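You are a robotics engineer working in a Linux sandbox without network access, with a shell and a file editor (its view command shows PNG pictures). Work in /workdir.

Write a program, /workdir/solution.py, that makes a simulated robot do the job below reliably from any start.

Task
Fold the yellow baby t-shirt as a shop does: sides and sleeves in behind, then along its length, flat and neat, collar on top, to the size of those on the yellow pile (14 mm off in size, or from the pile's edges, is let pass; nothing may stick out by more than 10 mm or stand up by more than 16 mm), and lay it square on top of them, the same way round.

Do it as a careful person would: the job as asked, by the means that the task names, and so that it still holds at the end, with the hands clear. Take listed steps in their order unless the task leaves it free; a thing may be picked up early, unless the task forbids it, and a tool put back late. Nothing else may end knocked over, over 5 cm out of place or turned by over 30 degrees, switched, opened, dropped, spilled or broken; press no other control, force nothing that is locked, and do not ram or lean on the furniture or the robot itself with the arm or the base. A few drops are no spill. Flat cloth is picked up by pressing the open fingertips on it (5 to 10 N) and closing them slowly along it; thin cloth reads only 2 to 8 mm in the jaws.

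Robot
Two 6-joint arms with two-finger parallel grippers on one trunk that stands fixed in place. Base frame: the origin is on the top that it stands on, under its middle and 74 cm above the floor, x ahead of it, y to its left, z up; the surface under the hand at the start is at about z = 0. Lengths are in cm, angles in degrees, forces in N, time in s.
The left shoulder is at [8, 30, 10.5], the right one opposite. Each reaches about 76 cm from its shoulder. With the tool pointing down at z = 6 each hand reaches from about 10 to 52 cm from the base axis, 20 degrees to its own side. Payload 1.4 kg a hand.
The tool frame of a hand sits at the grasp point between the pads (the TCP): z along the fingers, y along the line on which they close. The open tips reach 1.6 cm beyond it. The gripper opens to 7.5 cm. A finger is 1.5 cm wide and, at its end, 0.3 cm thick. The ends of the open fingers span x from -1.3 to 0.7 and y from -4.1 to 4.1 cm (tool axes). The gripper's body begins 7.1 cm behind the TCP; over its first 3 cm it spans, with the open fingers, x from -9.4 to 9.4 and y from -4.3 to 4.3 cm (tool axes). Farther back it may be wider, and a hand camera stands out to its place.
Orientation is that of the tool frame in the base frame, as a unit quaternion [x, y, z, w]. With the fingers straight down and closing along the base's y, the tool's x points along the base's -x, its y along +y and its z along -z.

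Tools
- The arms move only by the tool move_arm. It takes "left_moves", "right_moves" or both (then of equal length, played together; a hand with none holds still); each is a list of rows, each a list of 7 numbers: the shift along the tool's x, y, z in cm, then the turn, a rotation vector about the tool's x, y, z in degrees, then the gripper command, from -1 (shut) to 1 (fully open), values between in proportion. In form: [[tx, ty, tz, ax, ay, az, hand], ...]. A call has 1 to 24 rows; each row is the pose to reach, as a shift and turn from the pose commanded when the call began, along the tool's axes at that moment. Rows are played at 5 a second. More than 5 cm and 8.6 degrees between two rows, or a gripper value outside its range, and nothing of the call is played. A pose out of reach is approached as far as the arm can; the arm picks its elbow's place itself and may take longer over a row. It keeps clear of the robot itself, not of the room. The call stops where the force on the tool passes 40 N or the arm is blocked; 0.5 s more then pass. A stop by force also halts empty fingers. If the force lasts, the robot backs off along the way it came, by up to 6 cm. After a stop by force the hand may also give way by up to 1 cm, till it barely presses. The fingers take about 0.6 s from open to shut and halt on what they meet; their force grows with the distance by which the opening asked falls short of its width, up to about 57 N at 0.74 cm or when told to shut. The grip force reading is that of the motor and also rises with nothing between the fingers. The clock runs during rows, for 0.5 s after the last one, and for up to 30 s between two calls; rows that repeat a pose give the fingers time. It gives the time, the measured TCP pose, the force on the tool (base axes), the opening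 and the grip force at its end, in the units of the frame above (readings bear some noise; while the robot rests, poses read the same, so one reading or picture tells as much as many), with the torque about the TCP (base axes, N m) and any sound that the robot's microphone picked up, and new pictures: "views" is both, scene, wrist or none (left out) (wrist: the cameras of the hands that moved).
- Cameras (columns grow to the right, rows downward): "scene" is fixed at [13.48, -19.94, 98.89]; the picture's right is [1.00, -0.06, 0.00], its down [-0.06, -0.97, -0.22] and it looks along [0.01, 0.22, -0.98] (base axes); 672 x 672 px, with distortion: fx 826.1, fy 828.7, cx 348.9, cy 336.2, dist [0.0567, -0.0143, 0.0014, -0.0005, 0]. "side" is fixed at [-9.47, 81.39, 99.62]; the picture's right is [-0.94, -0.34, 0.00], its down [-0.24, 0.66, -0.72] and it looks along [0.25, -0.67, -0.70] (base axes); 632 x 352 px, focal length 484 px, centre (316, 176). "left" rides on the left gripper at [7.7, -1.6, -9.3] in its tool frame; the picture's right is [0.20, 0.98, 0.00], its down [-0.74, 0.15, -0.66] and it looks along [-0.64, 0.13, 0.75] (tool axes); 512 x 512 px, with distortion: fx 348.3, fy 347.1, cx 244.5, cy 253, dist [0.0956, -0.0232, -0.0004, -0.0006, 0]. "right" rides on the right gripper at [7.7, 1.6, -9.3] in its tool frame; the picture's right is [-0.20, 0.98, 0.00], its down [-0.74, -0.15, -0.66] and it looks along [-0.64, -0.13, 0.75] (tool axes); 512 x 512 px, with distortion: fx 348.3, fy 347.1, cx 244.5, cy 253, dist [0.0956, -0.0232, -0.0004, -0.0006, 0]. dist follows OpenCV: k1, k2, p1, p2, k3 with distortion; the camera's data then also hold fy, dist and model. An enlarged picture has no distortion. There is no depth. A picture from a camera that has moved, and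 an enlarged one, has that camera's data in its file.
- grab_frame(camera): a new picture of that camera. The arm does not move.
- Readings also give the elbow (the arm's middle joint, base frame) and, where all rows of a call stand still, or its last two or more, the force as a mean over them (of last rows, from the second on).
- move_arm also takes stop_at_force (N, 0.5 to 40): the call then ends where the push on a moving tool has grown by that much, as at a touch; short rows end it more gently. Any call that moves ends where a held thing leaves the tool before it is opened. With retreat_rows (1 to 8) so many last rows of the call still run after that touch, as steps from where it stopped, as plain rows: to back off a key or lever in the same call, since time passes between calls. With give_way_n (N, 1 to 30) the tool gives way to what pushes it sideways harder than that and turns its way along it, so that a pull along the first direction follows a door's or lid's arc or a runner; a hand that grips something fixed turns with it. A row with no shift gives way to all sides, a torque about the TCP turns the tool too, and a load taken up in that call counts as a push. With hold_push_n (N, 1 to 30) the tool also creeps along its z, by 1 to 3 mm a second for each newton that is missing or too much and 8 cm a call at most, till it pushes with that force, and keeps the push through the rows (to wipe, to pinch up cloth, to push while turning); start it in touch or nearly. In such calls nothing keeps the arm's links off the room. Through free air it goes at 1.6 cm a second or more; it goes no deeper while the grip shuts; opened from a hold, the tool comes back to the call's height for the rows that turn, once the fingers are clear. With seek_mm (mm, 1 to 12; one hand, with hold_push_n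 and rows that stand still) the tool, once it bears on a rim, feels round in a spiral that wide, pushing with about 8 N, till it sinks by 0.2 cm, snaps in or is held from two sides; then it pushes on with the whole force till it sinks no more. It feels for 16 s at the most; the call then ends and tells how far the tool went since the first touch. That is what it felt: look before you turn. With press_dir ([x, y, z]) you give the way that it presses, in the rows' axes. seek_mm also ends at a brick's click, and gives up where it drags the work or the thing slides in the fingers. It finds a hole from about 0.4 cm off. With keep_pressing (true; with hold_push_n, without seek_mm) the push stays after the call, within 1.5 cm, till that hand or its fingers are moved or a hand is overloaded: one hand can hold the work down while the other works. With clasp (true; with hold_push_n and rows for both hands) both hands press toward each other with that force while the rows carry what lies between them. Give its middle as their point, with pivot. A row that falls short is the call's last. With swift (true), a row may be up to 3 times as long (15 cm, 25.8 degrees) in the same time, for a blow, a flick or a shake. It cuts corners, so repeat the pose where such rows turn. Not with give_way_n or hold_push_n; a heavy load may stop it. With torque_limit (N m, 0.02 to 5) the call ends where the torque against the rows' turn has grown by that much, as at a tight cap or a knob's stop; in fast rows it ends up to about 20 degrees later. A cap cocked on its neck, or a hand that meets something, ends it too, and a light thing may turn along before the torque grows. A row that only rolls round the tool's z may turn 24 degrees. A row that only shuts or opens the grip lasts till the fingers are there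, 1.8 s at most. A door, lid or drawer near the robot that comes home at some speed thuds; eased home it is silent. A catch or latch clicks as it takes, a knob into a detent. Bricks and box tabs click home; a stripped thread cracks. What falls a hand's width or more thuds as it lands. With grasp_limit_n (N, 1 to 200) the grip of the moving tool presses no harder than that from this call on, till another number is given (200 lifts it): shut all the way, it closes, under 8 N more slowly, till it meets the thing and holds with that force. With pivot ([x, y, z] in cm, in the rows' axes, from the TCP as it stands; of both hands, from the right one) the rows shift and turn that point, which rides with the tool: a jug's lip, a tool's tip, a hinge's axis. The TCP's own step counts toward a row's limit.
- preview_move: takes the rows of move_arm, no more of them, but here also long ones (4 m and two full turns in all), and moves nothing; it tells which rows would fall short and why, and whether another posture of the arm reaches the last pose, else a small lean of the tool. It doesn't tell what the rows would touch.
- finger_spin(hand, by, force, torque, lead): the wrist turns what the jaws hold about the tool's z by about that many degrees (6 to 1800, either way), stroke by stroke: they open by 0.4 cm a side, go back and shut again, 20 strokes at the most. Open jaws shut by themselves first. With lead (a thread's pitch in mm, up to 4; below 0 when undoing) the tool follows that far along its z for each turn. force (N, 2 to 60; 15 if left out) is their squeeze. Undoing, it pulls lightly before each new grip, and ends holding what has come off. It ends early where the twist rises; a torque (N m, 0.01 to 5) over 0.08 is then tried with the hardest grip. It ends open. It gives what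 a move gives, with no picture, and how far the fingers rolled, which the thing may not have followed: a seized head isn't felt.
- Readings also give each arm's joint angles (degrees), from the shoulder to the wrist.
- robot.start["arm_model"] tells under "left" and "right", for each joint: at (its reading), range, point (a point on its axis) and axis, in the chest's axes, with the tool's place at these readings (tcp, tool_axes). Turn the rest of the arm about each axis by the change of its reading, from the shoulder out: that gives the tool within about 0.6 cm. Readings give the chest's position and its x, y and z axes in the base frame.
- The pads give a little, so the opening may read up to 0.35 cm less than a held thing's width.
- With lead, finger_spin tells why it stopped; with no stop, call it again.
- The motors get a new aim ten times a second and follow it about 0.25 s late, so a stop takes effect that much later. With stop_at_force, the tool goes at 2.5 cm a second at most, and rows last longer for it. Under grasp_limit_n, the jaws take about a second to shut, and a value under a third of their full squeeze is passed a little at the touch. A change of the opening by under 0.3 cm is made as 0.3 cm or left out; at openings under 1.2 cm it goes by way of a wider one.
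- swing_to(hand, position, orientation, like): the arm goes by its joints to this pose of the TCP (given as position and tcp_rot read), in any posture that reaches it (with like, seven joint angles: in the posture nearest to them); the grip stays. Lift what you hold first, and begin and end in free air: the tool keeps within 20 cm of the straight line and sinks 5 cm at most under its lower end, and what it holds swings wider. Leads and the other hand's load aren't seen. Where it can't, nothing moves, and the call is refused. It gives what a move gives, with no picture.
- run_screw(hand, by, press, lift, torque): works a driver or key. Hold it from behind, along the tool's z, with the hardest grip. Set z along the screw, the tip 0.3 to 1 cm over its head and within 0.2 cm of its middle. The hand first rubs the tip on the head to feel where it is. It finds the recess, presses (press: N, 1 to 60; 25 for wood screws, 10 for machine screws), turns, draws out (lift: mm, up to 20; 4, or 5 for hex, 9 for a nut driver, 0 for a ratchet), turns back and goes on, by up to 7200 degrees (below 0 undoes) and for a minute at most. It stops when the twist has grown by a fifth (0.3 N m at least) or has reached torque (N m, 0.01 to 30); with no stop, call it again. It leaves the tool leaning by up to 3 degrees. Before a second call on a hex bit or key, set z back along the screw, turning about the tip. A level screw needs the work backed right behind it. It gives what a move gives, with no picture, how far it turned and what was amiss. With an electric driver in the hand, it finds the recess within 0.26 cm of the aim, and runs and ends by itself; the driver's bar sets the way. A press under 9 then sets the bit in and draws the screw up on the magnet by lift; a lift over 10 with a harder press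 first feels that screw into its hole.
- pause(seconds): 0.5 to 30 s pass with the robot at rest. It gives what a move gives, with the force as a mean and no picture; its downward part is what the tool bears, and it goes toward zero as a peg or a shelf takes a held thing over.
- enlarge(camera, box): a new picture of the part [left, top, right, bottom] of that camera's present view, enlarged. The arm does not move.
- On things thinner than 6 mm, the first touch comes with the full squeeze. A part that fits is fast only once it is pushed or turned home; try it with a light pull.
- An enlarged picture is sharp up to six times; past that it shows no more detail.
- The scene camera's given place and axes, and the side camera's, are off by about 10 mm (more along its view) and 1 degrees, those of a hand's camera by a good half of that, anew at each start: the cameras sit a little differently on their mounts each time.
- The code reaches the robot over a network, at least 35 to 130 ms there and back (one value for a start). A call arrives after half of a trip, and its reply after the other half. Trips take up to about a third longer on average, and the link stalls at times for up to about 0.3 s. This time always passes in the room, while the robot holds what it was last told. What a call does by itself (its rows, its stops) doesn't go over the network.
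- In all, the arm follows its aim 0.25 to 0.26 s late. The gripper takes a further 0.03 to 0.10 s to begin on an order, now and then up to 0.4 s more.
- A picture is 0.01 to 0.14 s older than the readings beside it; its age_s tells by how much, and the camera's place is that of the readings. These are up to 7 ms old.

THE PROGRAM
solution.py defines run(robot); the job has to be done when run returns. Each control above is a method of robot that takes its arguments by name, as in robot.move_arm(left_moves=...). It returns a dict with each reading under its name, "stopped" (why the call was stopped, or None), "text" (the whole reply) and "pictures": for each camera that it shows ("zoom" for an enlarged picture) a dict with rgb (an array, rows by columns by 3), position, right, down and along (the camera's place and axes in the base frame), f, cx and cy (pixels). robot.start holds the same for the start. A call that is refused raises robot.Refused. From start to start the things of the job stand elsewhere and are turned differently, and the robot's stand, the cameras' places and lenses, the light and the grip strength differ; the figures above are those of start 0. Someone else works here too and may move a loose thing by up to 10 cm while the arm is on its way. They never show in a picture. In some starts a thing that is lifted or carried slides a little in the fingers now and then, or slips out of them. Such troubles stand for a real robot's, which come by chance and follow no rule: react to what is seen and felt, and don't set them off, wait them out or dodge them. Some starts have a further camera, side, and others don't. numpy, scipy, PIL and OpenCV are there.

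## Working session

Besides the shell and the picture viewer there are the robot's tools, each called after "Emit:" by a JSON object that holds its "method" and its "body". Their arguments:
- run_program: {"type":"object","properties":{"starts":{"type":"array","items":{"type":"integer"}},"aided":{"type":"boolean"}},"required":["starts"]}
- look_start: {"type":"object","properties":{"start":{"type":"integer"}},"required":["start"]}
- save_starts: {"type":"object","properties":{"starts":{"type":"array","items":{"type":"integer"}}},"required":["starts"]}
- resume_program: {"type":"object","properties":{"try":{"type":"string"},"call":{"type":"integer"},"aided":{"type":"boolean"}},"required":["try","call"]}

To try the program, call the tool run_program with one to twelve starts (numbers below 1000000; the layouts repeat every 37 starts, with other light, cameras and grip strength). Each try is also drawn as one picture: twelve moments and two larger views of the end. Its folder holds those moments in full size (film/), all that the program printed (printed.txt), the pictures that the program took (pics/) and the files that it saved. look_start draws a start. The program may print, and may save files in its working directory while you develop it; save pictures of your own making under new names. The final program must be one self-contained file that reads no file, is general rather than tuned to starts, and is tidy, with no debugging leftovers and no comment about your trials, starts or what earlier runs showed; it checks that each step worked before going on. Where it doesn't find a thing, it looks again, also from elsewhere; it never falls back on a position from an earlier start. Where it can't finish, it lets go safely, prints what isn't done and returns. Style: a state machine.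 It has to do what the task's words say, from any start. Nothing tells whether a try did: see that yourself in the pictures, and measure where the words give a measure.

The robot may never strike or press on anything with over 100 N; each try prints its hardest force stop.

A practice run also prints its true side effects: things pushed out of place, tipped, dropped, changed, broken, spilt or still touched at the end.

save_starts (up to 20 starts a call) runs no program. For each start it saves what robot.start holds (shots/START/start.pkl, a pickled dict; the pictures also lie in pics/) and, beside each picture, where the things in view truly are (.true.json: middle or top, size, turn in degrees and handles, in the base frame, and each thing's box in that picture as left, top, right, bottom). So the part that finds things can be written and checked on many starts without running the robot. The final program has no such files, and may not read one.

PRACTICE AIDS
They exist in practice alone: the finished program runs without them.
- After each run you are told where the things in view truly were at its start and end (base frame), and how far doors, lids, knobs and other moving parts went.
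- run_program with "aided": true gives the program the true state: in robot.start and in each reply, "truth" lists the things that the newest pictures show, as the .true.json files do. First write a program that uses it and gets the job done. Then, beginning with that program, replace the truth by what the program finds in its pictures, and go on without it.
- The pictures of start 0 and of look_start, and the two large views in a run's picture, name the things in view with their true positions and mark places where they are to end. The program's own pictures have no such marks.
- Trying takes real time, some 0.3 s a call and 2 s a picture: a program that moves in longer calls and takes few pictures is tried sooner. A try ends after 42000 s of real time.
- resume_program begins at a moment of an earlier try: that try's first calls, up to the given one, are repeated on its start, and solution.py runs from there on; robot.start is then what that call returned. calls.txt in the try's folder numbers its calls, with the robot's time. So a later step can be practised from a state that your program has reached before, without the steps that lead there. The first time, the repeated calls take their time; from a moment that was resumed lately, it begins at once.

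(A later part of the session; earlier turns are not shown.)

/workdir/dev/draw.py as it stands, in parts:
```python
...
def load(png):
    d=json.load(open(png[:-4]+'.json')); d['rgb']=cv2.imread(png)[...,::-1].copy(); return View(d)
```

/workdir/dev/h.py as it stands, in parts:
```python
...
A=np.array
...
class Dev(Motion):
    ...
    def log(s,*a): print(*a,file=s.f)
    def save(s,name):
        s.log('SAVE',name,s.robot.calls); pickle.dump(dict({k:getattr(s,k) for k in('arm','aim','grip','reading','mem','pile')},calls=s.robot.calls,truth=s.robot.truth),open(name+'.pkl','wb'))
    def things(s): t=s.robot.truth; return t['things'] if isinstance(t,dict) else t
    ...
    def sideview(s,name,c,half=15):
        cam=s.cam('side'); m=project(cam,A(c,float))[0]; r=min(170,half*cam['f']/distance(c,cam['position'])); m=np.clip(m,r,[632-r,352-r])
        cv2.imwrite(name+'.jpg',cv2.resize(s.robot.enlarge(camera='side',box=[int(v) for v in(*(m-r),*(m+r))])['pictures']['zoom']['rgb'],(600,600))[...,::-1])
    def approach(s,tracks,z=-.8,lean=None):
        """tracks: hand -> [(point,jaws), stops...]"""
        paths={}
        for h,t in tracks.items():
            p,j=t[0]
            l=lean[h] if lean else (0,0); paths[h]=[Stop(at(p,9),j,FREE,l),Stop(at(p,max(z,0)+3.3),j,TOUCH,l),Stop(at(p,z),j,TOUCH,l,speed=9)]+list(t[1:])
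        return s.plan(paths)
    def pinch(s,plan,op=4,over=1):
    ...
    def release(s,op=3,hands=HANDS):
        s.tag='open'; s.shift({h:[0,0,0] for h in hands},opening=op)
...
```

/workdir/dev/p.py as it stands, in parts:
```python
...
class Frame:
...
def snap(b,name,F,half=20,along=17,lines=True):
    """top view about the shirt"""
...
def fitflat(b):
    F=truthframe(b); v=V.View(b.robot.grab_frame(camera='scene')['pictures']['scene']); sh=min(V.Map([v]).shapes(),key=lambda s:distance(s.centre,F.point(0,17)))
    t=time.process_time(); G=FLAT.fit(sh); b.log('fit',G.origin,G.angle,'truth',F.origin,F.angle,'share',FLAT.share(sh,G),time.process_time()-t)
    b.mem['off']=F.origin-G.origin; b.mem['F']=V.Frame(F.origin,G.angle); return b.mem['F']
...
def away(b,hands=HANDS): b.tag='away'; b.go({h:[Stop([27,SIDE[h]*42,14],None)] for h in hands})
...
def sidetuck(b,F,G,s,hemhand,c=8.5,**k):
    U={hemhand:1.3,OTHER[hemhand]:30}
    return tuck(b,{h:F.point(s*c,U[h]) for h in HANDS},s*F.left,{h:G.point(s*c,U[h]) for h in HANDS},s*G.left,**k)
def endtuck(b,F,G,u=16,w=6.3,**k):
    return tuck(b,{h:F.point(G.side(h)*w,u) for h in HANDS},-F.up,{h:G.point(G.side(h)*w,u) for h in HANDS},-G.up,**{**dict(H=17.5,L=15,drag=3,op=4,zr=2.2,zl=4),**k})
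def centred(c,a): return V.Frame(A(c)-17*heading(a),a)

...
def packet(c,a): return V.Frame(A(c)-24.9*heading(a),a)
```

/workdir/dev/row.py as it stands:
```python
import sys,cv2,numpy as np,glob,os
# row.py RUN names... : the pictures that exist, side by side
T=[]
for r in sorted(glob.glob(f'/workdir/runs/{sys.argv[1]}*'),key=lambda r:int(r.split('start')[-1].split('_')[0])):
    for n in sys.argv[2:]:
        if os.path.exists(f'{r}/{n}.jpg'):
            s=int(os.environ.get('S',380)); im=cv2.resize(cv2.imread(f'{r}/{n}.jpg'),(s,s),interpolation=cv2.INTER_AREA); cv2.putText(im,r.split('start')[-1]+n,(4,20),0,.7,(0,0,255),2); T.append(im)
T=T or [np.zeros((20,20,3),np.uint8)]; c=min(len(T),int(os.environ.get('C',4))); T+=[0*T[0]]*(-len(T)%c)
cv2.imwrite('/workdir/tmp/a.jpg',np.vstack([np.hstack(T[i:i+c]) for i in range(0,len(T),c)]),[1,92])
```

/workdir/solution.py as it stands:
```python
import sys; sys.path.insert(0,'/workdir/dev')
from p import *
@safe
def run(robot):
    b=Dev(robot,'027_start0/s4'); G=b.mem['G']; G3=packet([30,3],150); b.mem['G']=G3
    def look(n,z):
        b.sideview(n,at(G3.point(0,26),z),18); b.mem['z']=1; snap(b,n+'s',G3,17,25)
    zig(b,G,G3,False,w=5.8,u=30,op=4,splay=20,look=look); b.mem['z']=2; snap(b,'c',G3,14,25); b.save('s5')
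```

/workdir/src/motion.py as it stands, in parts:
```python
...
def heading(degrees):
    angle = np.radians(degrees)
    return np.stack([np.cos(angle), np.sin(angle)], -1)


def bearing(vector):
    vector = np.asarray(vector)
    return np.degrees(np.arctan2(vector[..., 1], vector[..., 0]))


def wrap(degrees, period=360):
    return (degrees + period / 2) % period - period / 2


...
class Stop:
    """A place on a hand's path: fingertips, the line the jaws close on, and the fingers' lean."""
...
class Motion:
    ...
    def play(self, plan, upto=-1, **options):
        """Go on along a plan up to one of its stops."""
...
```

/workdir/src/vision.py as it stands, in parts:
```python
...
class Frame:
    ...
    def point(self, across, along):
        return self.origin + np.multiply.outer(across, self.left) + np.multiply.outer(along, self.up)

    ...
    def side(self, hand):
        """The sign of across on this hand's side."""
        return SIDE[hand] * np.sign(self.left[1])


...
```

View /workdir/tmp/a.jpg

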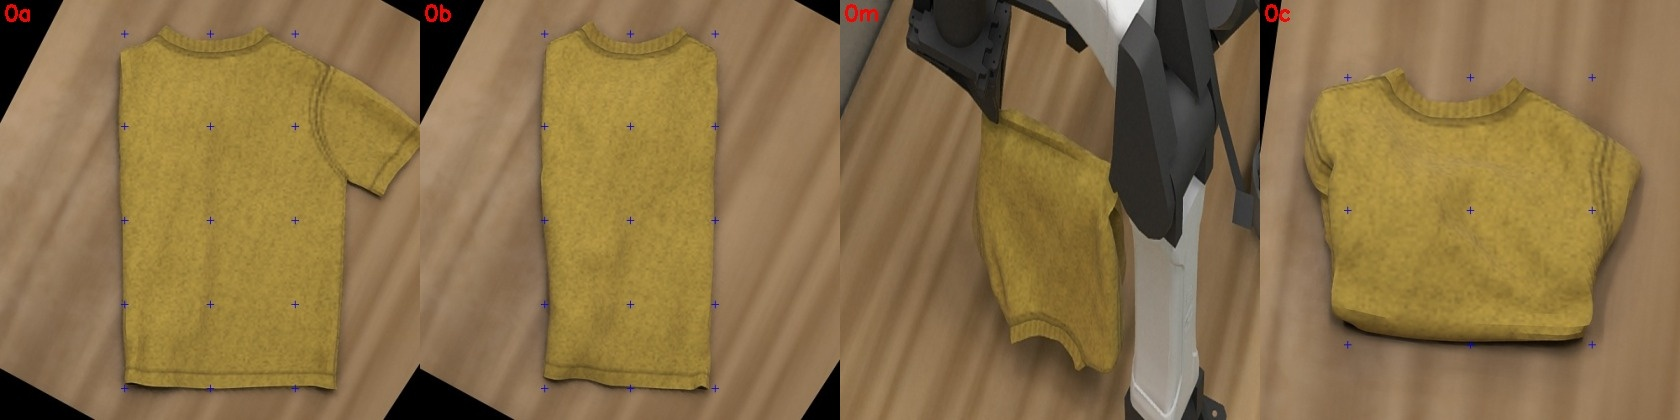

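```bash
cd /workdir && grep -h truth runs/027_start0/log.txt | cut -c1-250; cat runs/027_start0/solution.py; cat tmp/k.py; cat >> dev/p.py <<'EOF'

def shifted(G,d): return V.Frame(G.point(0,d),G.angle)
def roll(b,F,c=6.5,u=16,w=6.7,H=8,drag=3,op=3.5,splay=15,across=False,z=-.8,zr=2.2,dry=False,look=None,rel=2.5):
    """F: frame of the top layer; the crease is at along c; afterwards it is at material u"""
    j=F.angle+90*across; R=u-c; tr={}; lean={}; Hd=(1,.6,.3)
    for h in HANDS:
        s=F.side(h); L=lean[h]=-s*F.left*splay; Q=lambda a,z,e=.3:at(F.point(s*(w+e),a),z); end=c-R+2.4-drag
        tr[h]=[(F.point(s*w,u),j),Stop(Q(u-.2*R,.55*H,0),j,Hd,L,speed=12),Stop(Q(u-.55*R,.9*H),j,Hd,L,speed=14),Stop(Q(c,H),j,Hd,L,speed=14),Stop(Q(c-.55*R,.8*H),j,Hd,L,speed=14),Stop(Q(end+drag,.5*H),j,Hd,L+F.up*8,speed=12),Stop(Q(end,zr),j,Hd,L+F.up*12,speed=10),Stop(Q(end-1.5,zr+5),j,HOLD,L)]
    plan=b.approach(tr,z,lean); G=V.Frame(F.point(0,end-1.2-u),F.angle)
    if dry: return plan
    b.pinch(plan,op); b.tag='roll'
    if look: b.play(plan,5); look()
    b.play(plan,8); b.release(rel); b.play(plan); away(b); return G
def hang(b,F,G,z0,w=6.2,u=29.3,op=4.5,splay=15,across=False,z=-1.2,drag=1.5,dry=False,look=None,rel=3):
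    """packet in frame F (crease at 16) -> frame G at height z0"""
    tr={}; j0,j=F.angle+90*across,G.angle+90*across; lean={}; S=u-16-1.2; Hd=(1,.3,.3)
    for h in HANDS:
        s=F.side(h); p=F.point(s*w,u); Q=lambda a,z:at(G.point(s*(w+.2),a),z0+z); L=-s*G.left*splay; lean[h]=-s*F.left*splay; c=16+1-drag; j=j0+wrap(G.angle-F.angle)
        mid=V.Frame(.5*(F.point(0,20)+G.point(0,c)),F.angle+wrap(G.angle-F.angle)/2)
        tr[h]=[(p,j0),Stop(at(p-F.up*1.5,6),j0,Hd,lean[h],speed=12),Stop(at(F.point(s*(w+.2),20),S+3),j0,LOOSE,lean[h],speed=14),Stop(at(mid.point(s*(w+.2),0),z0+S+4),j0+wrap(G.angle-F.angle)/2,LOOSE,-s*mid.left*splay,speed=14),Stop(Q(c,S+3),j,LOOSE,L,speed=12),Stop(Q(c,S+2),j,LOOSE,L,speed=2),
               Stop(Q(c+2,S-.5),j,LOOSE,L,speed=8),Stop(Q(c+.7*S,.65*S),j,Hd,L,speed=10),Stop(Q(u-2,5),j,Hd,L-G.up*8,speed=10),Stop(Q(u,2.2),j,Hd,L-G.up*10,speed=8),Stop(Q(u+1,7),j,HOLD,L)]
    plan=b.approach(tr,z,lean)
    if dry: return plan
    b.pinch(plan,op); b.tag='hang'; b.play(plan,7)
    if look: look()
    b.play(plan,11); b.release(rel); b.play(plan); away(b)
EOF
cat > tmp/k.py <<'EOF'
import sys; sys.path.insert(0,'/workdir/dev')
from p import *
os.chdir('/workdir/tmp')
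class R: pass
r=R(); r.start={}; b=Dev(r,'027_start0/s4'); print(b.mem.keys(), b.mem['pile'], b.mem['pyaw'])
for h in HANDS: b.aim[h]=np.r_[27,SIDE[h]*42,14,SIDE[h]*30,0,0]
for a in (95,105,115):
    G=centred([28,13],a)
    p=endtuck(b,G,shifted(G,-1),u=6.5,w=6.7,H=8,L=5,drag=1.5,op=3.5,zr=1.8,zl=3,splay=15,dry=True); print(a,'L1',p.cost,p.clash)
    G1=shifted(G,-1)
    p=roll(b,G1,dry=True); print('L2',p.cost,p.clash)
    G2=shifted(G1,-21); P=packet(b.mem['pile'][:2],b.mem['pyaw']+90)
    for ac in (0,1):
        p=hang(b,G2,P,6,dry=True,across=ac,splay=15*(1-ac)); print('hang',ac,p.cost,p.clash)
EOF
python3 tmp/k.py
```

```text
fit [45.20199041  5.98040742] 180.01389174468918 truth [47.1   5.95] 179.73555981837995 share 1.0 0.14710641999999996
   truth a 2.0 [[-12.3, -0.2], [3.7, 0.4], [-1.2, 26.2], [-20.0, 25.0], [-0.1, 33.2]] {'centre': [29.5, 7.5, 0.6], 'lies_open': 0.79}
   truth b 3.0 [[-5.4, -0.1], [2.2, 1.1], [-2.5, 25.7], [-1.5, 25.4], [-0.2, 33.1]] {'centre': [27.2, 7.0, 1.0], 'lies_open': 0.58}
import sys; sys.path.insert(0,'/workdir/dev')
from p import *
@safe
def run(robot):
    b=Dev(robot,'016_start0/s2'); F=fitflat(b); G=centred([28,6],115); b.mem['G']=G
    sidetuck(b,F,G,1,'right',H=26,L=21); snap(b,'a',G,20); b.save('s3')
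    sidetuck(b,G,G,-1,'right',H=16,L=12,drag=3); b.mem['z']=1.2; snap(b,'b',G,20); b.save('s4')
    endtuck(b,G,G); b.mem['z']=2; snap(b,'c',G,20); b.save('s5')
import sys; sys.path.insert(0,'/workdir/tmp')
from t import *
r=R(); r.start={}; b=Dev(r,'027_start0/s4'); G=b.mem['G']
for a in(150,60):
 for ac in(1,0):
  p=zig(b,G,packet([30,3],a),ac,splay=0 if ac else 15,dry=True); print(a,ac,round(p.cost),round(p.clash,1),[p.nodes[h][p.marks[k]].round().tolist() for k in(2,6) for h in HANDS])Traceback (most recent call last):
  File "/workdir/tmp/k.py", line 5, in <module>
    r=R(); r.start={}; b=Dev(r,'027_start0/s4'); print(b.mem.keys(), b.mem['pile'], b.mem['pyaw'])
                         ~~~^^^^^^^^^^^^^^^^^^^
  File "/workdir/dev/h.py", line 26, in __init__
    s.robot=Proxy(robot); d=pickle.load(open('/workdir/runs/'+state+'.pkl','rb')); s.robot.calls,s.robot.truth=d.pop('calls'),d.pop('truth'); s.__dict__.update(d)
            ~~~~~^^^^^^^
  File "/workdir/dev/h.py", line 15, in __init__
    def __init__(s,robot): s._r=robot; s.start=robot.start; s.Refused=robot.Refused; s.calls=0; s.truth=robot.start.get('truth')
                                                                      ^^^^^^^^^^^^^
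AttributeError: 'R' object has no attribute 'Refused'
```

```bash
cd /workdir && sed -i 's/^class R: pass/class R: Refused=Exception/' tmp/k.py && python3 tmp/k.py
```

```text
dict_keys(['d', 'yc', 'pile', 'pyaw', 'scene', 'off', 'F', 'G', 'z']) [22.5, -26.2] -89.0
95 L1 14.695333448686242 -1.2337298912448844
L2 15.341887588981276 -1.3775480039270143
hang 0 3666.195480034736 17.9245802888466
hang 1 589.1518700982331 2.5884223518579095
105 L1 15.210126539358903 -1.3701424017195651
L2 17.020604046057077 -0.6862219854081104
hang 0 3611.9923168260248 17.9245802888466
hang 1 599.4534890501798 2.5884223518579095
115 L1 11.448002293413138 -1.0478098643514784
L2 22.31835196739901 -0.9677618603948317
hang 0 3683.068336251219 17.9245802888466
hang 1 609.6115119505982 2.5884223518579095
```

```bash
cd /workdir && cat > solution.py <<'EOF'
import sys; sys.path.insert(0,'/workdir/dev')
from p import *
@safe
def run(robot):
    b=Dev(robot,'016_start0/s2'); F=fitflat(b); G=centred([28,13],108); b.mem['G']=G
    sidetuck(b,F,G,1,'right',H=26,L=21); snap(b,'a',G,20); b.save('s3')
    sidetuck(b,G,G,-1,'right',H=16,L=12,drag=3); b.mem['z']=1.2; snap(b,'b',G,20); b.save('s4')
    G1=b.mem['G']=shifted(G,-1); endtuck(b,G,G1,u=6.5,w=6.7,H=8,L=5,drag=1.5,op=3.5,zr=1.8,zl=3,splay=15); snap(b,'c',G1,20); b.save('s5')
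    G2=b.mem['G']=roll(b,G1,look=lambda:b.sideview('m',at(G1.point(0,10),4),18)); b.mem['z']=2; snap(b,'d',G2,14,25); b.sideview('e',at(G2.point(0,25),2),14); b.save('s6')
EOF
```

```text
(no output)
```

Emit:
{"method": "resume_program", "body": {"try": "016_start0", "call": 15, "aided": true}}

```text
start 0: the program ran to its end; ended at 128 s after 38 calls; force stops 0; side effects: baby tee is still touched; picture: runs/031_start0/film.png
truly, at the start (base frame, cm): yellow baby t-shirt middle [20.5, 1.5, 1.7], its own corners (two of the hem, then the upper outer ends) [[21.0, 5.8, 0.2], [18.4, 2.6, 0.2], [28.9, -4.2, 0.2], [13.4, -1.0, 1.2]], the middle of its top edge [16.7, 9.4, 0.3], 35% lying open; folded baby t-shirt middle [22.5, -26.2, 5.0], turned -89.0 degrees; folded baby t-shirt middle [22.9, -26.9, 3.0], turned -88.0 degrees; folded baby t-shirt middle [23.2, -26.4, 1.0], turned -91.0 degrees; aloe sample pack middle [5.5, 54.5, 1.2], turned -86.0 degrees
truly, at the end (base frame, cm): yellow baby t-shirt middle [28.8, 13.5, 1.1], its own corners (two of the hem, then the upper outer ends) [[37.7, 7.4, 0.2], [26.0, 1.8, 0.2], [30.7, 21.8, 0.1], [27.8, 18.8, 0.5]], the middle of its top edge [26.6, 27.1, 0.2], 45% lying open; folded baby t-shirt middle [23.2, -26.4, 1.0], turned -91.0 degrees; folded baby t-shirt middle [22.5, -26.2, 5.0], turned -89.0 degrees; folded baby t-shirt middle [22.9, -26.9, 3.0], turned -88.0 degrees; camomile sample pack middle [24.5, 54.5, 1.2], turned -88.0 degrees
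truly, parts that move: teal sample box inner wall turns from 90 (shut) to 0 (open) degrees: -0 at the start, -0 to -0 on the way, -0 at the end; teal sample box right front ear turns from 90 (shut) to 0 (open) degrees: -0 at the start, -0 to -0 on the way, -0 at the end; teal sample box front wall turns from 90 (shut) to 0 (open) degrees: -0 at the start, -0 to -0 on the way, -0 at the end
TROUBLE stopped in row 2 (right hand): the held thing left the tool; the commanded pose is now the measured one
```

```bash
cd /workdir && S=400 C=3 python3 dev/row.py 031 a b c m d e; grep -hE "truth|PINCH|SAVE|TROUBLE" runs/031_start0/log.txt | cut -c1-250
```

```text
fit [45.20199041  5.98040742] 180.01389174468918 truth [47.1   5.95] 179.73555981837995 share 1.0 0.1435297000000001
PINCH 0 1 ('left', 0.28) ('right', 0.25)
   truth a 2.2 [[-11.4, -0.7], [4.6, 1.0], [-1.8, 26.8], [-20.1, 24.5], [-0.4, 33.0]] {'centre': [29.6, 14.2, 0.6], 'lies_open': 0.78}
SAVE s3 24
PINCH 0 1 ('left', 0.3) ('right', 0.25)
   truth b 2.5 [[-5.3, -0.7], [3.4, 0.8], [-4.5, 26.7], [-1.0, 24.2], [-1.0, 32.9]] {'centre': [28.3, 13.8, 0.8], 'lies_open': 0.55}
SAVE s4 31
PINCH 0 1 ('left', 0.28) ('right', 0.0)
PINCH 1 1 ('right', 0.25)
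   truth c 4.3 [[-7.3, 9.6], [5.5, 8.0], [-4.9, 26.4], [-1.3, 24.1], [-1.9, 32.6]] {'centre': [28.6, 13.6, 1.1], 'lies_open': 0.47}
SAVE s5 42
PINCH 0 1 ('left', 0.2) ('right', 0.0)
PINCH 1 1 ('right', 0.0)
PINCH 2 1 ('right', 0.0)
TROUBLE stopped in row 2 (right hand): the held thing left the tool; the commanded pose is now the measured one []
```

View /workdir/tmp/a.jpg

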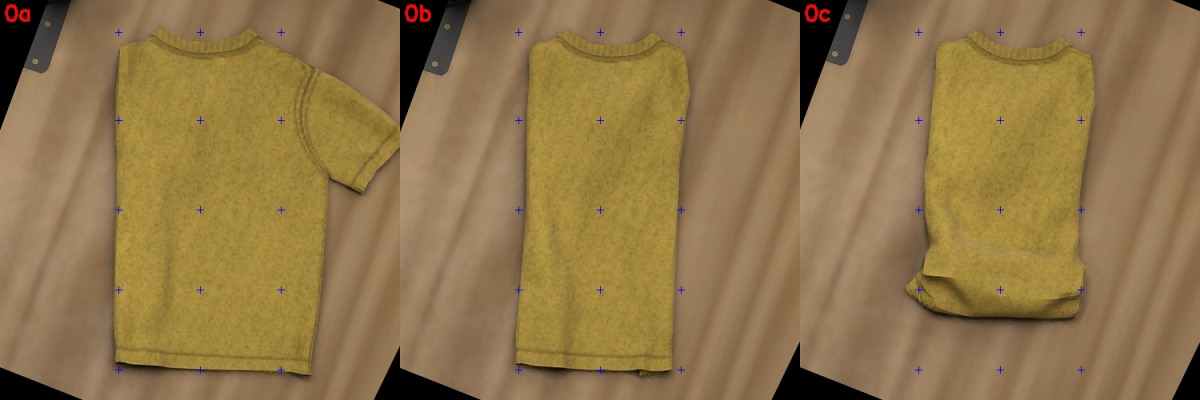

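```bash
cd /workdir && sed -n '/SAVE s4/,$p' runs/031_start0/log.txt | cut -c1-220
```

```text
SAVE s4 31
  plan cost=13.5 clash=-1.3 cpu=0.5
down #32 t=89.9 w=373 | l [37.7  4.9  0.5] d=[ 0.1 -0.2  1.3] [ 18. -14.  -5.] o=3.5 | r [24.8  0.9  0.3] d=[-0.1 -0.   1.1] [18. 22.  5.] o=3.45
close #33 t=91.6 w=409 | l [37.5  4.9  0.5] d=[-0.2 -0.2  1.3] [ 18. -14.  -5.] o=0.28 | r [24.9 -0.1  0.4] d=[ 0.  -1.   1.2] [18. 22.  5.] o=0.0
PINCH 0 1 ('left', 0.28) ('right', 0.0)
retry #34 t=92.6 w=430 | r [25.1  0.6  1.4] d=[ 0.2 -0.3 -0.3] [18. 22.  5.] o=0.0
retry #35 t=94.1 w=464 | r [24.9  0.9  1.6] d=[-0.  -0.  -0.1] [18. 22.  5.] o=4.45
retry #36 t=95.3 w=490 | r [25.   1.1  0.4] d=[0.1 0.1 1.5] [18. 22.  5.] o=4.45
close #37 t=97.2 w=532 | r [25.2  0.7  0.3] d=[ 0.3 -0.3  1.4] [18. 22.  5.] o=0.25
PINCH 1 1 ('right', 0.25)
tuck #38 t=99.8 w=580 | l [37.8  5.3  2. ] d=[-0.1 -0.   0.2] [ 18. -11.   2.] o=0.28 | r [24.6  1.   1.7] d=[ 0.1 -0.  -0.1] [18. 18. 27.] o=0.23
open #39 t=101.6 w=612 | l [37.8  5.4  2. ] d=[-0.  -0.   0.2] [ 18. -11.   2.] o=2.48 | r [24.6  1.   1.7] d=[ 0.  -0.  -0.1] [18. 18. 27.] o=2.52
open #40 t=102.5 w=628 | l [38.4  3.9  6.6] d=[ 0.1 -0.  -0.2] [ 18.  -6. -13.] o=2.48 | r [25.  -0.6  6.7] d=[ 0.1 -0.2 -0.1] [18. 22. 13.] o=2.52
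  plan cost=0.2 clash=-2.6 cpu=0.3
away #41 t=105.5 w=634 | l [27.1 41.8 14.1] d=[ 0.1 -0.2  0.1] [30.  2.  1.] o=2.48 | r [ 26.9 -42.1  14. ] d=[-0.1 -0.1 -0. ] [-30.   2.  -1.] o=2.52
   truth c 4.3 [[-7.3, 9.6], [5.5, 8.0], [-4.9, 26.4], [-1.3, 24.1], [-1.9, 32.6]] {'centre': [28.6, 13.6, 1.1], 'lies_open': 0.47}
SAVE s5 42
  plan cost=16.7 clash=-0.7 cpu=0.6
down #43 t=110.8 w=652 | l [34.9 13.   0.5] d=[-0.  -0.2  1.3] [ 18. -14.  -5.] o=3.48 | r [22.2  9.2  0.7] d=[-0.   0.2  1.5] [18. 22.  5.] o=3.55
close #44 t=112.4 w=679 | l [34.6 12.9  0.5] d=[-0.4 -0.2  1.3] [ 18. -14.  -5.] o=0.2 | r [22.3  7.8  0.6] d=[ 0.1 -1.2  1.4] [18. 22.  5.] o=0.0
PINCH 0 1 ('left', 0.2) ('right', 0.0)
retry #45 t=113.3 w=692 | r [22.5  8.9  1.8] d=[ 0.3 -0.2  0.1] [18. 22.  5.] o=0.0
retry #46 t=114.3 w=705 | r [22.5  8.9  1.9] d=[ 0.3 -0.1  0.2] [18. 22.  5.] o=4.53
retry #47 t=115.4 w=718 | r [22.6  9.   0.7] d=[0.3 0.  1.8] [18. 22.  5.] o=4.53
close #48 t=121.0 w=803 | r [22.7  7.6  0.6] d=[ 0.5 -1.4  1.7] [18. 22.  5.] o=0.0
PINCH 1 1 ('right', 0.0)
retry #49 t=122.0 w=820 | r [22.7  8.7  1.8] d=[ 0.5 -0.3  0.4] [18. 22.  5.] o=0.0
retry #50 t=123.1 w=838 | r [22.5  8.9  1.6] d=[ 0.3 -0.1  0.2] [18. 22.  5.] o=4.47
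retry #51 t=124.2 w=857 | r [22.6  9.1  0.7] d=[0.3 0.  2.1] [18. 22.  5.] o=4.5
close #52 t=126.0 w=884 | r [22.7  7.5  0.6] d=[ 0.5 -1.5  2. ] [18. 22.  5.] o=0.0
PINCH 2 1 ('right', 0.0)
TROUBLE stopped in row 2 (right hand): the held thing left the tool; the commanded pose is now the measured one []
retry #53 t=127.6 w=909 | r [22.9  8.7  1.5] d=[0. 0. 0.] [18. 24.  4.] o=0.0
```

View /workdir/runs/031_start0/film.png

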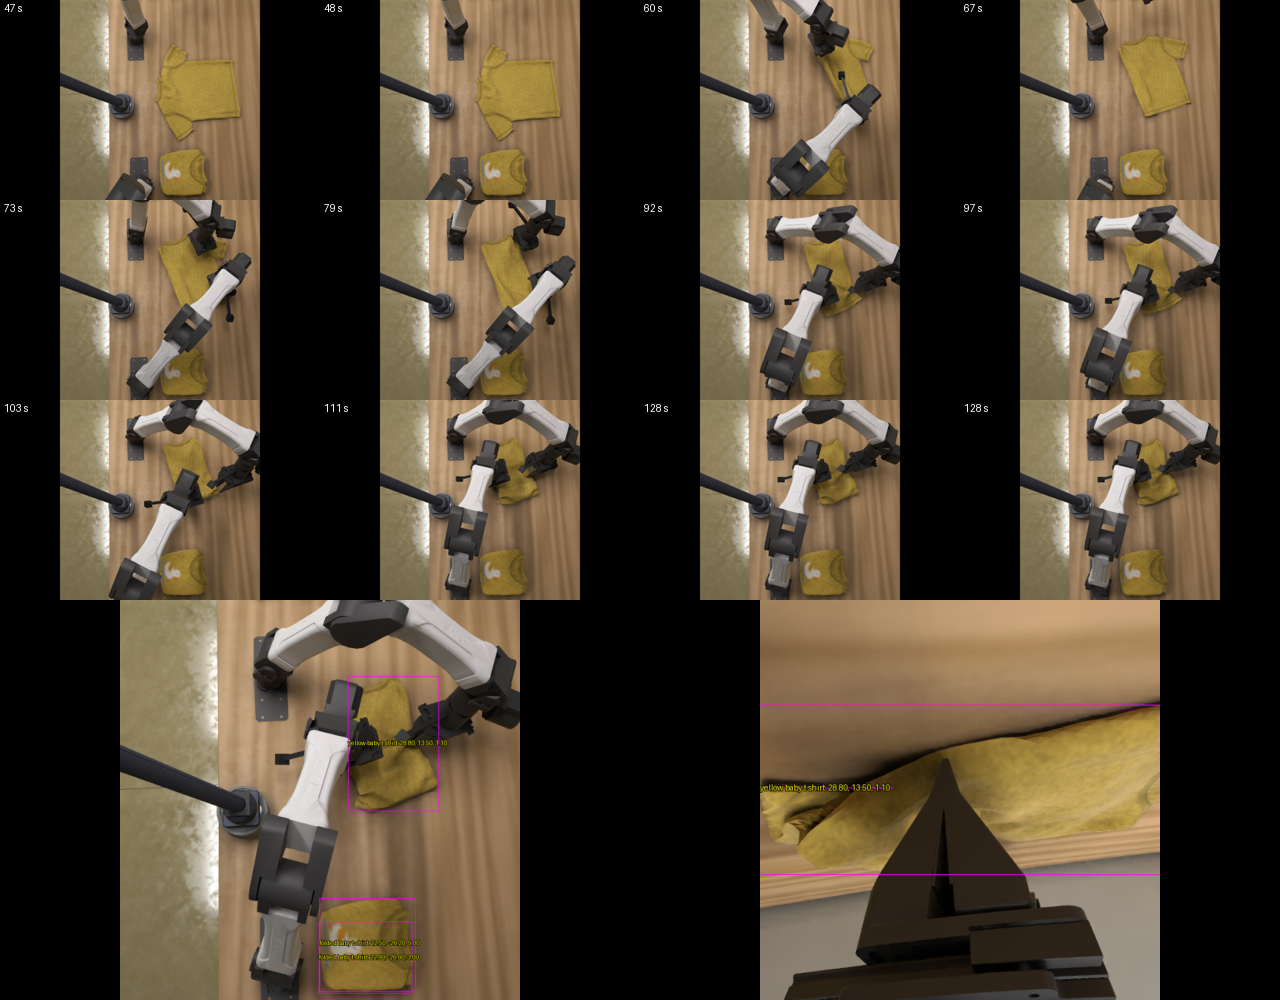

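```bash
cd /workdir && for r in 021 022 023 024 025 026; do echo $r: $(ls runs/${r}_*/*.jpg 2>/dev/null | xargs -n1 basename | tr '\n' ' '); done; cat runs/024_*/solution.py; cat runs/025_*/solution.py
```

```text
021: a.jpg b.jpg c.jpg d.jpg e.jpg
022: a1.jpg a2.jpg b1.jpg
023: a1.jpg a2.jpg b1.jpg b2.jpg c1.jpg c2.jpg d1.jpg d2.jpg x.jpg y.jpg
024: a.jpg b.jpg c.jpg d.jpg m.jpg
025: a.jpg
026: a.jpg
import sys; sys.path.insert(0,'/workdir/dev')
from p import *
@safe
def run(robot):
    b=Dev(robot,'016_start0/s2'); F=fitflat(b)
    def one(h,l,u,l1,u1,*a,**k):
        s=F.side(h); flips(b,{h:(F.point(s*l,u),F.point(s*l1,u1))},*a,**k)
    one('left',12.4,2.5,4.9,2.2,'along',t1=20)
    one('left',18.4,23,1.3,24,'across',bite=.9,t0=15,t1=15,zr=1.5); away(b,['left'])
    one('right',12.4,5,5.2,4.8,'along',t1=20); away(b,['right']); snap(b,'a',F,20)
    one('right',18.6,23,1.6,24,'across',bite=.9,t0=10,t1=15,zr=2.2); away(b,['right']); snap(b,'b',F,20); b.save('s3')
    flips(b,{h:(F.point(F.side(h)*6,0),F.point(F.side(h)*6.2,31)) for h in HANDS},'across',bite=.9,t0=20,t1=20,zr=2.8,hk=.85,look=lambda:b.sideview('m',at(F.point(0,16),7),18)); away(b)
    b.mem['z']=1.5; snap(b,'c',F,20); b.sideview('d',at(F.point(0,24),1),13); b.save('s4')
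import sys; sys.path.insert(0,'/workdir/dev')
from p import *
@safe
def run(robot):
    b=Dev(robot,'016_start0/s2'); F=fitflat(b); G=centred([30,5],155); b.mem['G']=G
    sidetuck(b,F,G,1,'right'); snap(b,'a',G,20); b.save('s3')
    sidetuck(b,G,G,-1,'right'); b.mem['z']=1.2; snap(b,'b',G,20); b.save('s4')
    endtuck(b,G,G); b.mem['z']=2; snap(b,'c',G,20); b.save('s5')
```

```bash
cd /workdir && S=320 C=5 python3 dev/row.py 021 a b c d e && cp tmp/a.jpg tmp/a1.jpg && S=320 C=5 python3 dev/row.py 024 a b m c d && python3 -c "
import cv2,numpy as np
a=cv2.imread('tmp/a1.jpg');b=cv2.imread('tmp/a.jpg');cv2.imwrite('tmp/a.jpg',np.vstack([a,b]))"; cat runs/021_*/solution.py
```

```text
import sys; sys.path.insert(0,'/workdir/dev')
from p import *
@safe
def run(robot):
    b=Dev(robot,'016_start0/s2'); F=fitflat(b); snap(b,'a',F,22); W=8.15
    def one(h,l,u,**k):
        s=F.side(h); fold(b,{h:(F.point(s*l,u),F.point(s*(2*W-l),u))},**k)
    one('left',12.5,1.5); snap(b,'b',F,22)
    one('left',18.8,23.5); snap(b,'c',F,22)
    one('right',18.8,23.5); snap(b,'d',F,22)
    one('right',12.5,1.5); snap(b,'e',F,22); b.save('s3')
```

View /workdir/tmp/a.jpg

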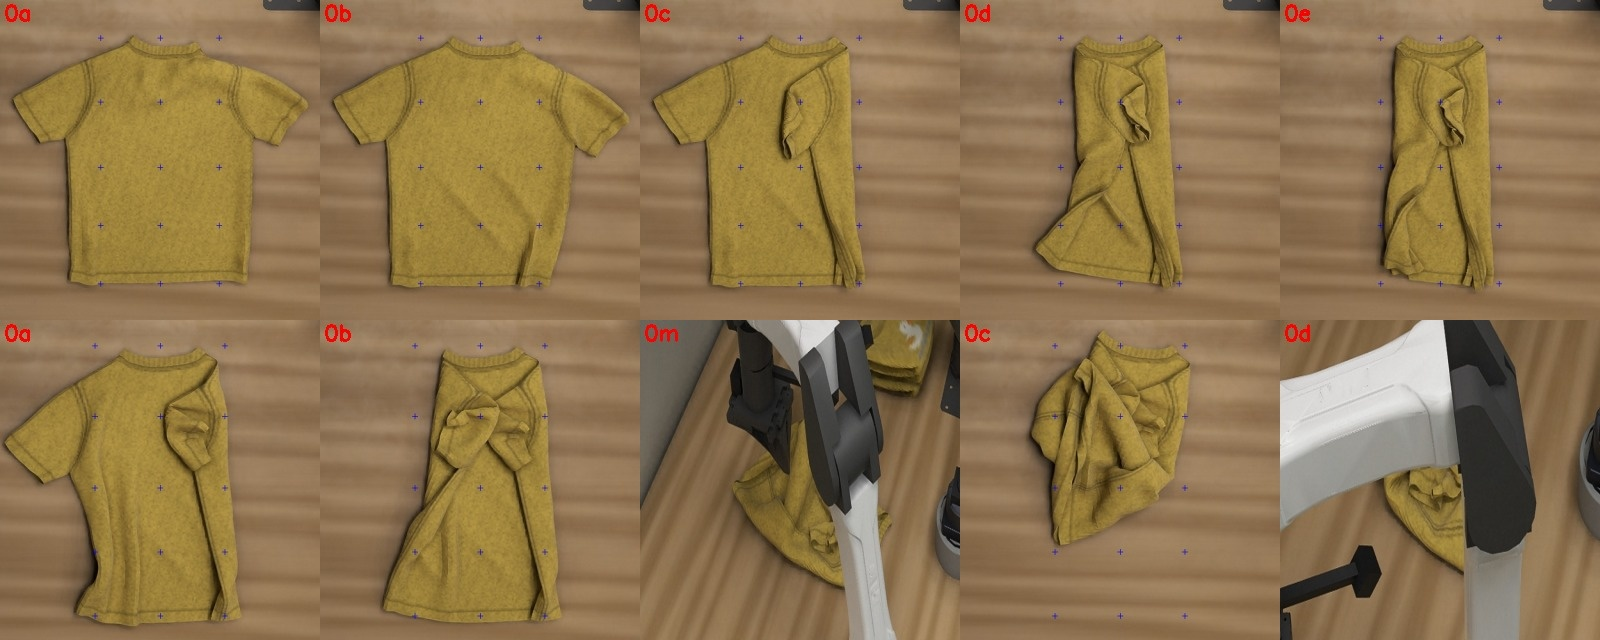

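```bash
cd /workdir
python3 - <<'EOF'
import pickle,json,glob,cv2,numpy as np
L=pickle.load(open('tmp/lay.pkl','rb'))
for k in range(37):
    l=L[k]; print(k,np.round(l['pile']).astype(int).tolist(),round((l['yaw']+90+180)%360-180),'heap',np.round((np.array(l['c0'][:2])+l['c1'][:2])/2).astype(int).tolist(),round(l['th']),'packs',[np.round(p[:2]).astype(int).tolist() for p in l['packs']][:4])
T=[]
for k in (0,1,2,3,4,5,6,7):
    f=glob.glob(f'shots/{k}/pics/*side.png')
    if f: T.append(cv2.imread(f[0]))
print(len(T))
T=T[:4]
cv2.imwrite('tmp/a.jpg',np.vstack([np.hstack(T[:2]),np.hstack(T[2:4])]))
print(json.dumps(json.load(open(glob.glob('shots/0/pics/*scene.true.json')[0])))[:1800])
EOF
```

```text
0 [22, -26] 1 heap [22, -2] 0 packs [[6, 54]]
1 [24, 52] -164 heap [24, 27] 144 packs [[34, -34], [25, -34], [16, -34]]
2 [23, -32] 23 heap [16, 0] -41 packs [[24, 54], [6, 54]]
3 [34, 40] -145 heap [24, 15] 163 packs [[40, -40], [30, -40]]
4 [24, -22] -30 heap [20, -5] -10 packs [[24, 54], [6, 54]]
5 [29, 42] 154 heap [24, 14] 157 packs [[34, -44], [16, -44]]
6 [19, 54] -175 heap [26, 20] 136 packs [[40, -34], [30, -34], [20, -34]]
7 [19, 50] -167 heap [26, 24] 168 packs [[34, -34], [25, -34], [16, -34]]
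8 [23, 52] 179 heap [30, 26] 156 packs [[40, -34], [30, -34], [20, -34]]
9 [16, 50] -180 heap [28, 28] 144 packs [[40, -34], [30, -34], [20, -34]]
10 [29, 27] 148 heap [20, 8] 174 packs [[34, -50], [25, -50], [16, -50]]
11 [31, 40] 177 heap [24, 14] 162 packs [[40, -40], [30, -40], [20, -40]]
12 [25, -27] 16 heap [15, 0] -33 packs [[24, 54], [15, 54], [6, 54]]
13 [28, 50] 166 heap [28, 14] 153 packs [[34, -40], [25, -40], [16, -40]]
14 [34, 40] 174 heap [31, 10] 134 packs [[40, -44], [30, -44], [20, -44]]
15 [24, 41] 161 heap [38, 14] 132 packs [[40, -40], [30, -40], [20, -40]]
16 [24, -22] 29 heap [22, 0] -1 packs [[24, 54], [15, 54], [6, 54]]
17 [31, -23] 36 heap [17, -4] -23 packs [[24, 54]]
18 [26, 36] -157 heap [28, 10] 164 packs [[40, -50], [30, -50]]
19 [32, 39] -158 heap [28, 7] 145 packs [[40, -44], [30, -44]]
20 [24, -18] -19 heap [21, 10] -3 packs []
21 [25, 31] 163 heap [20, 8] 141 packs [[25, -54], [16, -54]]
22 [30, 32] 155 heap [23, 1] 177 packs [[25, -54], [16, -54]]
23 [25, 32] -170 heap [20, 6] 161 packs []
24 [27, 45] -157 heap [24, 22] 148 packs [[34, -40], [25, -40]]
25 [23, 45] 149 heap [34, 20] 149 packs [[40, -40], [30, -40], [20, -40]]
26 [27, -27] -21 heap [18, -8] -18 packs []
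27 [31, -24] -34 heap [16, 0] -45 packs []
28 [25, 26] 165 heap [16, 6] 161 packs []
29 [30, -31] 38 heap [20, -8] -24 packs [[24, 54], [15, 54], [6, 54]]
30 [27, 32] -163 heap [26, 14] 163 packs [[40, -50]]
31 [30, -24] -9 heap [22, 1] -13 packs [[24, 54], [15, 54]]
32 [26, -34] 28 heap [16, 0] -41 packs [[24, 54], [15, 54], [6, 54]]
33 [31, -31] -28 heap [18, -5] -35 packs []
34 [25, -28] 21 heap [20, -8] -27 packs [[15, 54], [6, 54]]
35 [21, 52] 173 heap [24, 26] 143 packs [[34, -34], [25, -34], [16, -34]]
36 [26, 30] -172 heap [20, 2] 134 packs [[30, -50], [20, -50], [10, -50]]
8
{"time_s": 0.0, "things": [{"name": "yellow baby t-shirt", "centre": [20.5, 1.5, 1.7], "corners": [[10.3, -1.9, 1.0], [17.1, -7.6, 3.2], [35.0, -1.1, 0.7], [16.1, 14.3, 1.1]], "top_z": 5.3, "own_corners": [[21.0, 5.8, 0.2], [18.4, 2.6, 0.2], [28.9, -4.2, 0.2], [13.4, -1.0, 1.2]], "lies_open": 0.35, "neck": [16.7, 9.4, 0.3], "box": [295, 240, 499, 413]}, {"name": "folded baby t-shirt", "centre": [22.5, -26.2, 5.0], "size": [16.3, 17.8, 2.0], "yaw": -89.0, "tilt": 0, "foot_top_z": [4.0, 6.0], "box": [335, 501, 496, 623]}, {"name": "folded baby t-shirt", "centre": [22.9, -26.9, 3.0], "size": [16.3, 17.8, 2.0], "yaw": -88.0, "tilt": 0, "foot_top_z": [1.8, 4.2], "box": [334, 540, 452, 658]}, {"name": "folded baby t-shirt", "centre": [23.2, -26.4, 1.0], "size": [16.3, 17.8, 2.0], "yaw": -91.0, "tilt": 0, "foot_top_z": [-0.2, 2.2]}, {"name": "aloe sample pack", "centre": [5.5, 54.5, 1.2], "size": [10.0, 2.4, 5.2], "yaw": -86.0, "tilt": 90, "foot_top_z": [0.0, 2.4], "box": [226, -15, 265, -5]}]}
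```

View /workdir/tmp/a.jpg

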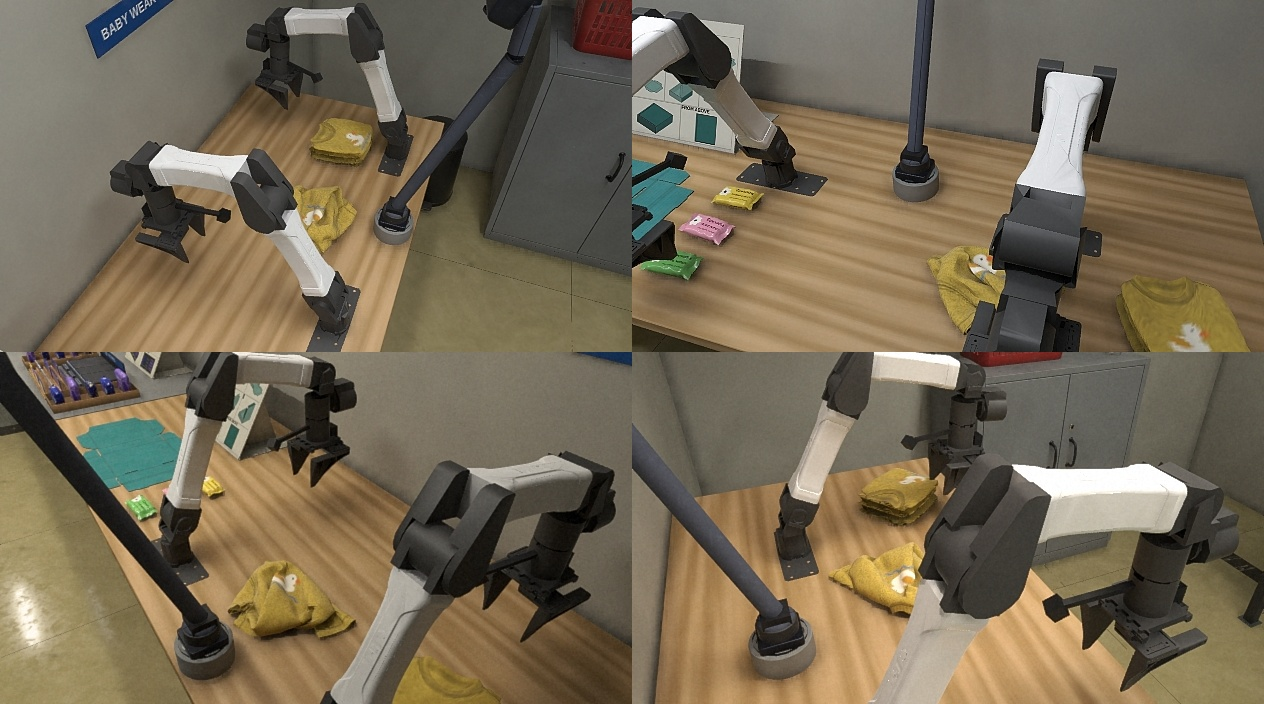

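```bash
cd /workdir && cat >> dev/p.py <<'EOF'

HALF=A([8.15,8.9])
def piles(b,look=True):
    if look: b.robot.grab_frame(camera='scene')
    P=sorted([x for x in b.things() if x['name'].startswith('folded')],key=lambda x:-x['centre'][2])
    b.log('PILE',*[(x['centre'],x['yaw']+90,x['tilt']) for x in P]); return V.Frame(P[0]['centre'][:2],P[0]['yaw']+90)
def screw(P,Q,share):
    turn=wrap(Q.angle-P.angle); d=Q.origin-P.origin
    k=np.sin(np.radians(share*turn/2+1e-9*share))/np.sin(np.radians(turn/2+1e-9))
    return V.Frame(P.origin+k*np.linalg.norm(d)*heading(bearing(d)+(share-1)*turn/2),P.angle+share*turn)
def push(b,h,P,Q,face,e,op=7.5,lean=20,z=.7,speed=10,dry=False):
    """face: direction of the push in the pile's frame (0 = toward the collar)"""
    half=HALF[1-face//90%2]; n=max(2,int(abs(wrap(Q.angle-P.angle))/12)+1)
    def stop(F,back,z,firm=(4,10,2),speed=speed):
        v=heading(F.angle+face); return Stop(at(F.origin-v*(half+back)+e*heading(F.angle+face+90),z),F.angle+face+90,firm,v*lean,speed)
    path=[stop(P,4,10,FREE,22),stop(P,3,z,speed=15),stop(P,.8,z)]+[stop(screw(P,Q,(k+1)/n),.8,z) for k in range(n)]+[stop(Q,3,z+.5),stop(Q,4,10,HOLD,22)]
    keep,b.pile=b.pile,None; plan=b.plan({h:path}); b.pile=keep
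    if dry: return plan
    b.tag='push'; b.play(plan,opening=op)
EOF
cat > solution.py <<'EOF'
import sys; sys.path.insert(0,'/workdir/dev')
from p import *
@safe
def run(robot):
    b=Dev(robot); P=piles(b,False); h='right' if P.origin[1]<0 else 'left'
    mv=lambda P,a,d,t:V.Frame(P.origin+d*heading(P.angle+a),P.angle+t)
    def out(): b.go({h:[Stop([30,SIDE[h]*8,20],None)]})
    f=90
    push(b,h,P,mv(P,f,4,0),f,-5,op=0); away(b,[h]); P=piles(b)
    push(b,h,P,mv(P,270,12,0),270,0); out(); P=piles(b)
    push(b,h,P,mv(P,f+15,12,30),f,-3.3); b.sideview('a',at(P.origin,3),22); away(b,[h]); P=piles(b)
    b.go({h:[Stop(at(P.origin,12),P.angle),Stop(at(P.origin,5),P.angle,TOUCH,speed=8),Stop(at(P.origin+[0,-5],5),P.angle,TOUCH,speed=6),Stop(at(P.origin+[0,-5],12),P.angle,TOUCH)]}); out(); piles(b)
EOF
```

```text
(no output)
```

Emit:
{"method": "run_program", "body": {"starts": [33,26], "aided": true}}

```text
start 33: the program ran to its end; ended at 33 s after 15 calls; force stops 0; side effects: tee pile was pushed out of place; picture: runs/032_start33/film.png
truly, at the start (base frame, cm): yellow baby t-shirt middle [19.8, -1.3, 1.7], its own corners (two of the hem, then the upper outer ends) [[22.7, 1.9, 0.2], [18.7, 0.8, 0.2], [23.5, -10.8, 0.2], [12.5, 0.7, 1.2]], the middle of its top edge [21.2, 7.3, 0.3], 34% lying open; folded baby t-shirt middle [30.9, -31.1, 5.0], turned -118.0 degrees; folded baby t-shirt middle [30.6, -32.2, 3.0], turned -117.0 degrees; folded baby t-shirt middle [31.4, -31.8, 1.0], turned -120.0 degrees
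truly, at the end (base frame, cm): yellow baby t-shirt middle [19.8, -1.3, 1.7], its own corners (two of the hem, then the upper outer ends) [[22.7, 1.9, 0.2], [18.7, 0.8, 0.2], [23.5, -10.8, 0.2], [12.5, 0.7, 1.2]], the middle of its top edge [21.2, 7.3, 0.3], 34% lying open; folded baby t-shirt middle [27.5, -29.0, 5.0], turned -64.0 degrees; folded baby t-shirt middle [28.2, -29.4, 3.0], turned -63.0 degrees; folded baby t-shirt middle [28.8, -28.9, 1.0], turned -66.0 degrees

start 26: the program ran to its end; ended at 33 s after 16 calls; force stops 0; side effects: tee pile was pushed out of place; picture: runs/032_start26/film.png
truly, at the start (base frame, cm): yellow baby t-shirt middle [17.4, -3.2, 1.7], its own corners (two of the hem, then the upper outer ends) [[19.2, 0.7, 0.2], [15.7, -1.6, 0.2], [23.7, -11.2, 0.2], [9.8, -3.4, 1.2]], the middle of its top edge [16.2, 5.4, 0.3], 34% lying open; folded baby t-shirt middle [27.4, -26.9, 5.0], turned -111.0 degrees; folded baby t-shirt middle [27.3, -28.5, 3.0], turned -110.0 degrees; folded baby t-shirt middle [28.0, -28.0, 1.0], turned -112.0 degrees
truly, at the end (base frame, cm): yellow baby t-shirt middle [16.7, -9.1, 1.6], its own corners (two of the hem, then the upper outer ends) [[20.1, -6.5, 0.2], [16.0, -7.1, 0.2], [19.4, -16.9, 0.1], [9.4, -6.6, 1.0]], the middle of its top edge [19.0, -0.9, 0.3], 33% lying open; folded baby t-shirt middle [25.4, -25.6, 5.0], turned -67.0 degrees; folded baby t-shirt middle [26.1, -25.7, 3.0], turned -66.0 degrees; folded baby t-shirt middle [26.8, -25.3, 1.0], turned -69.0 degrees
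```

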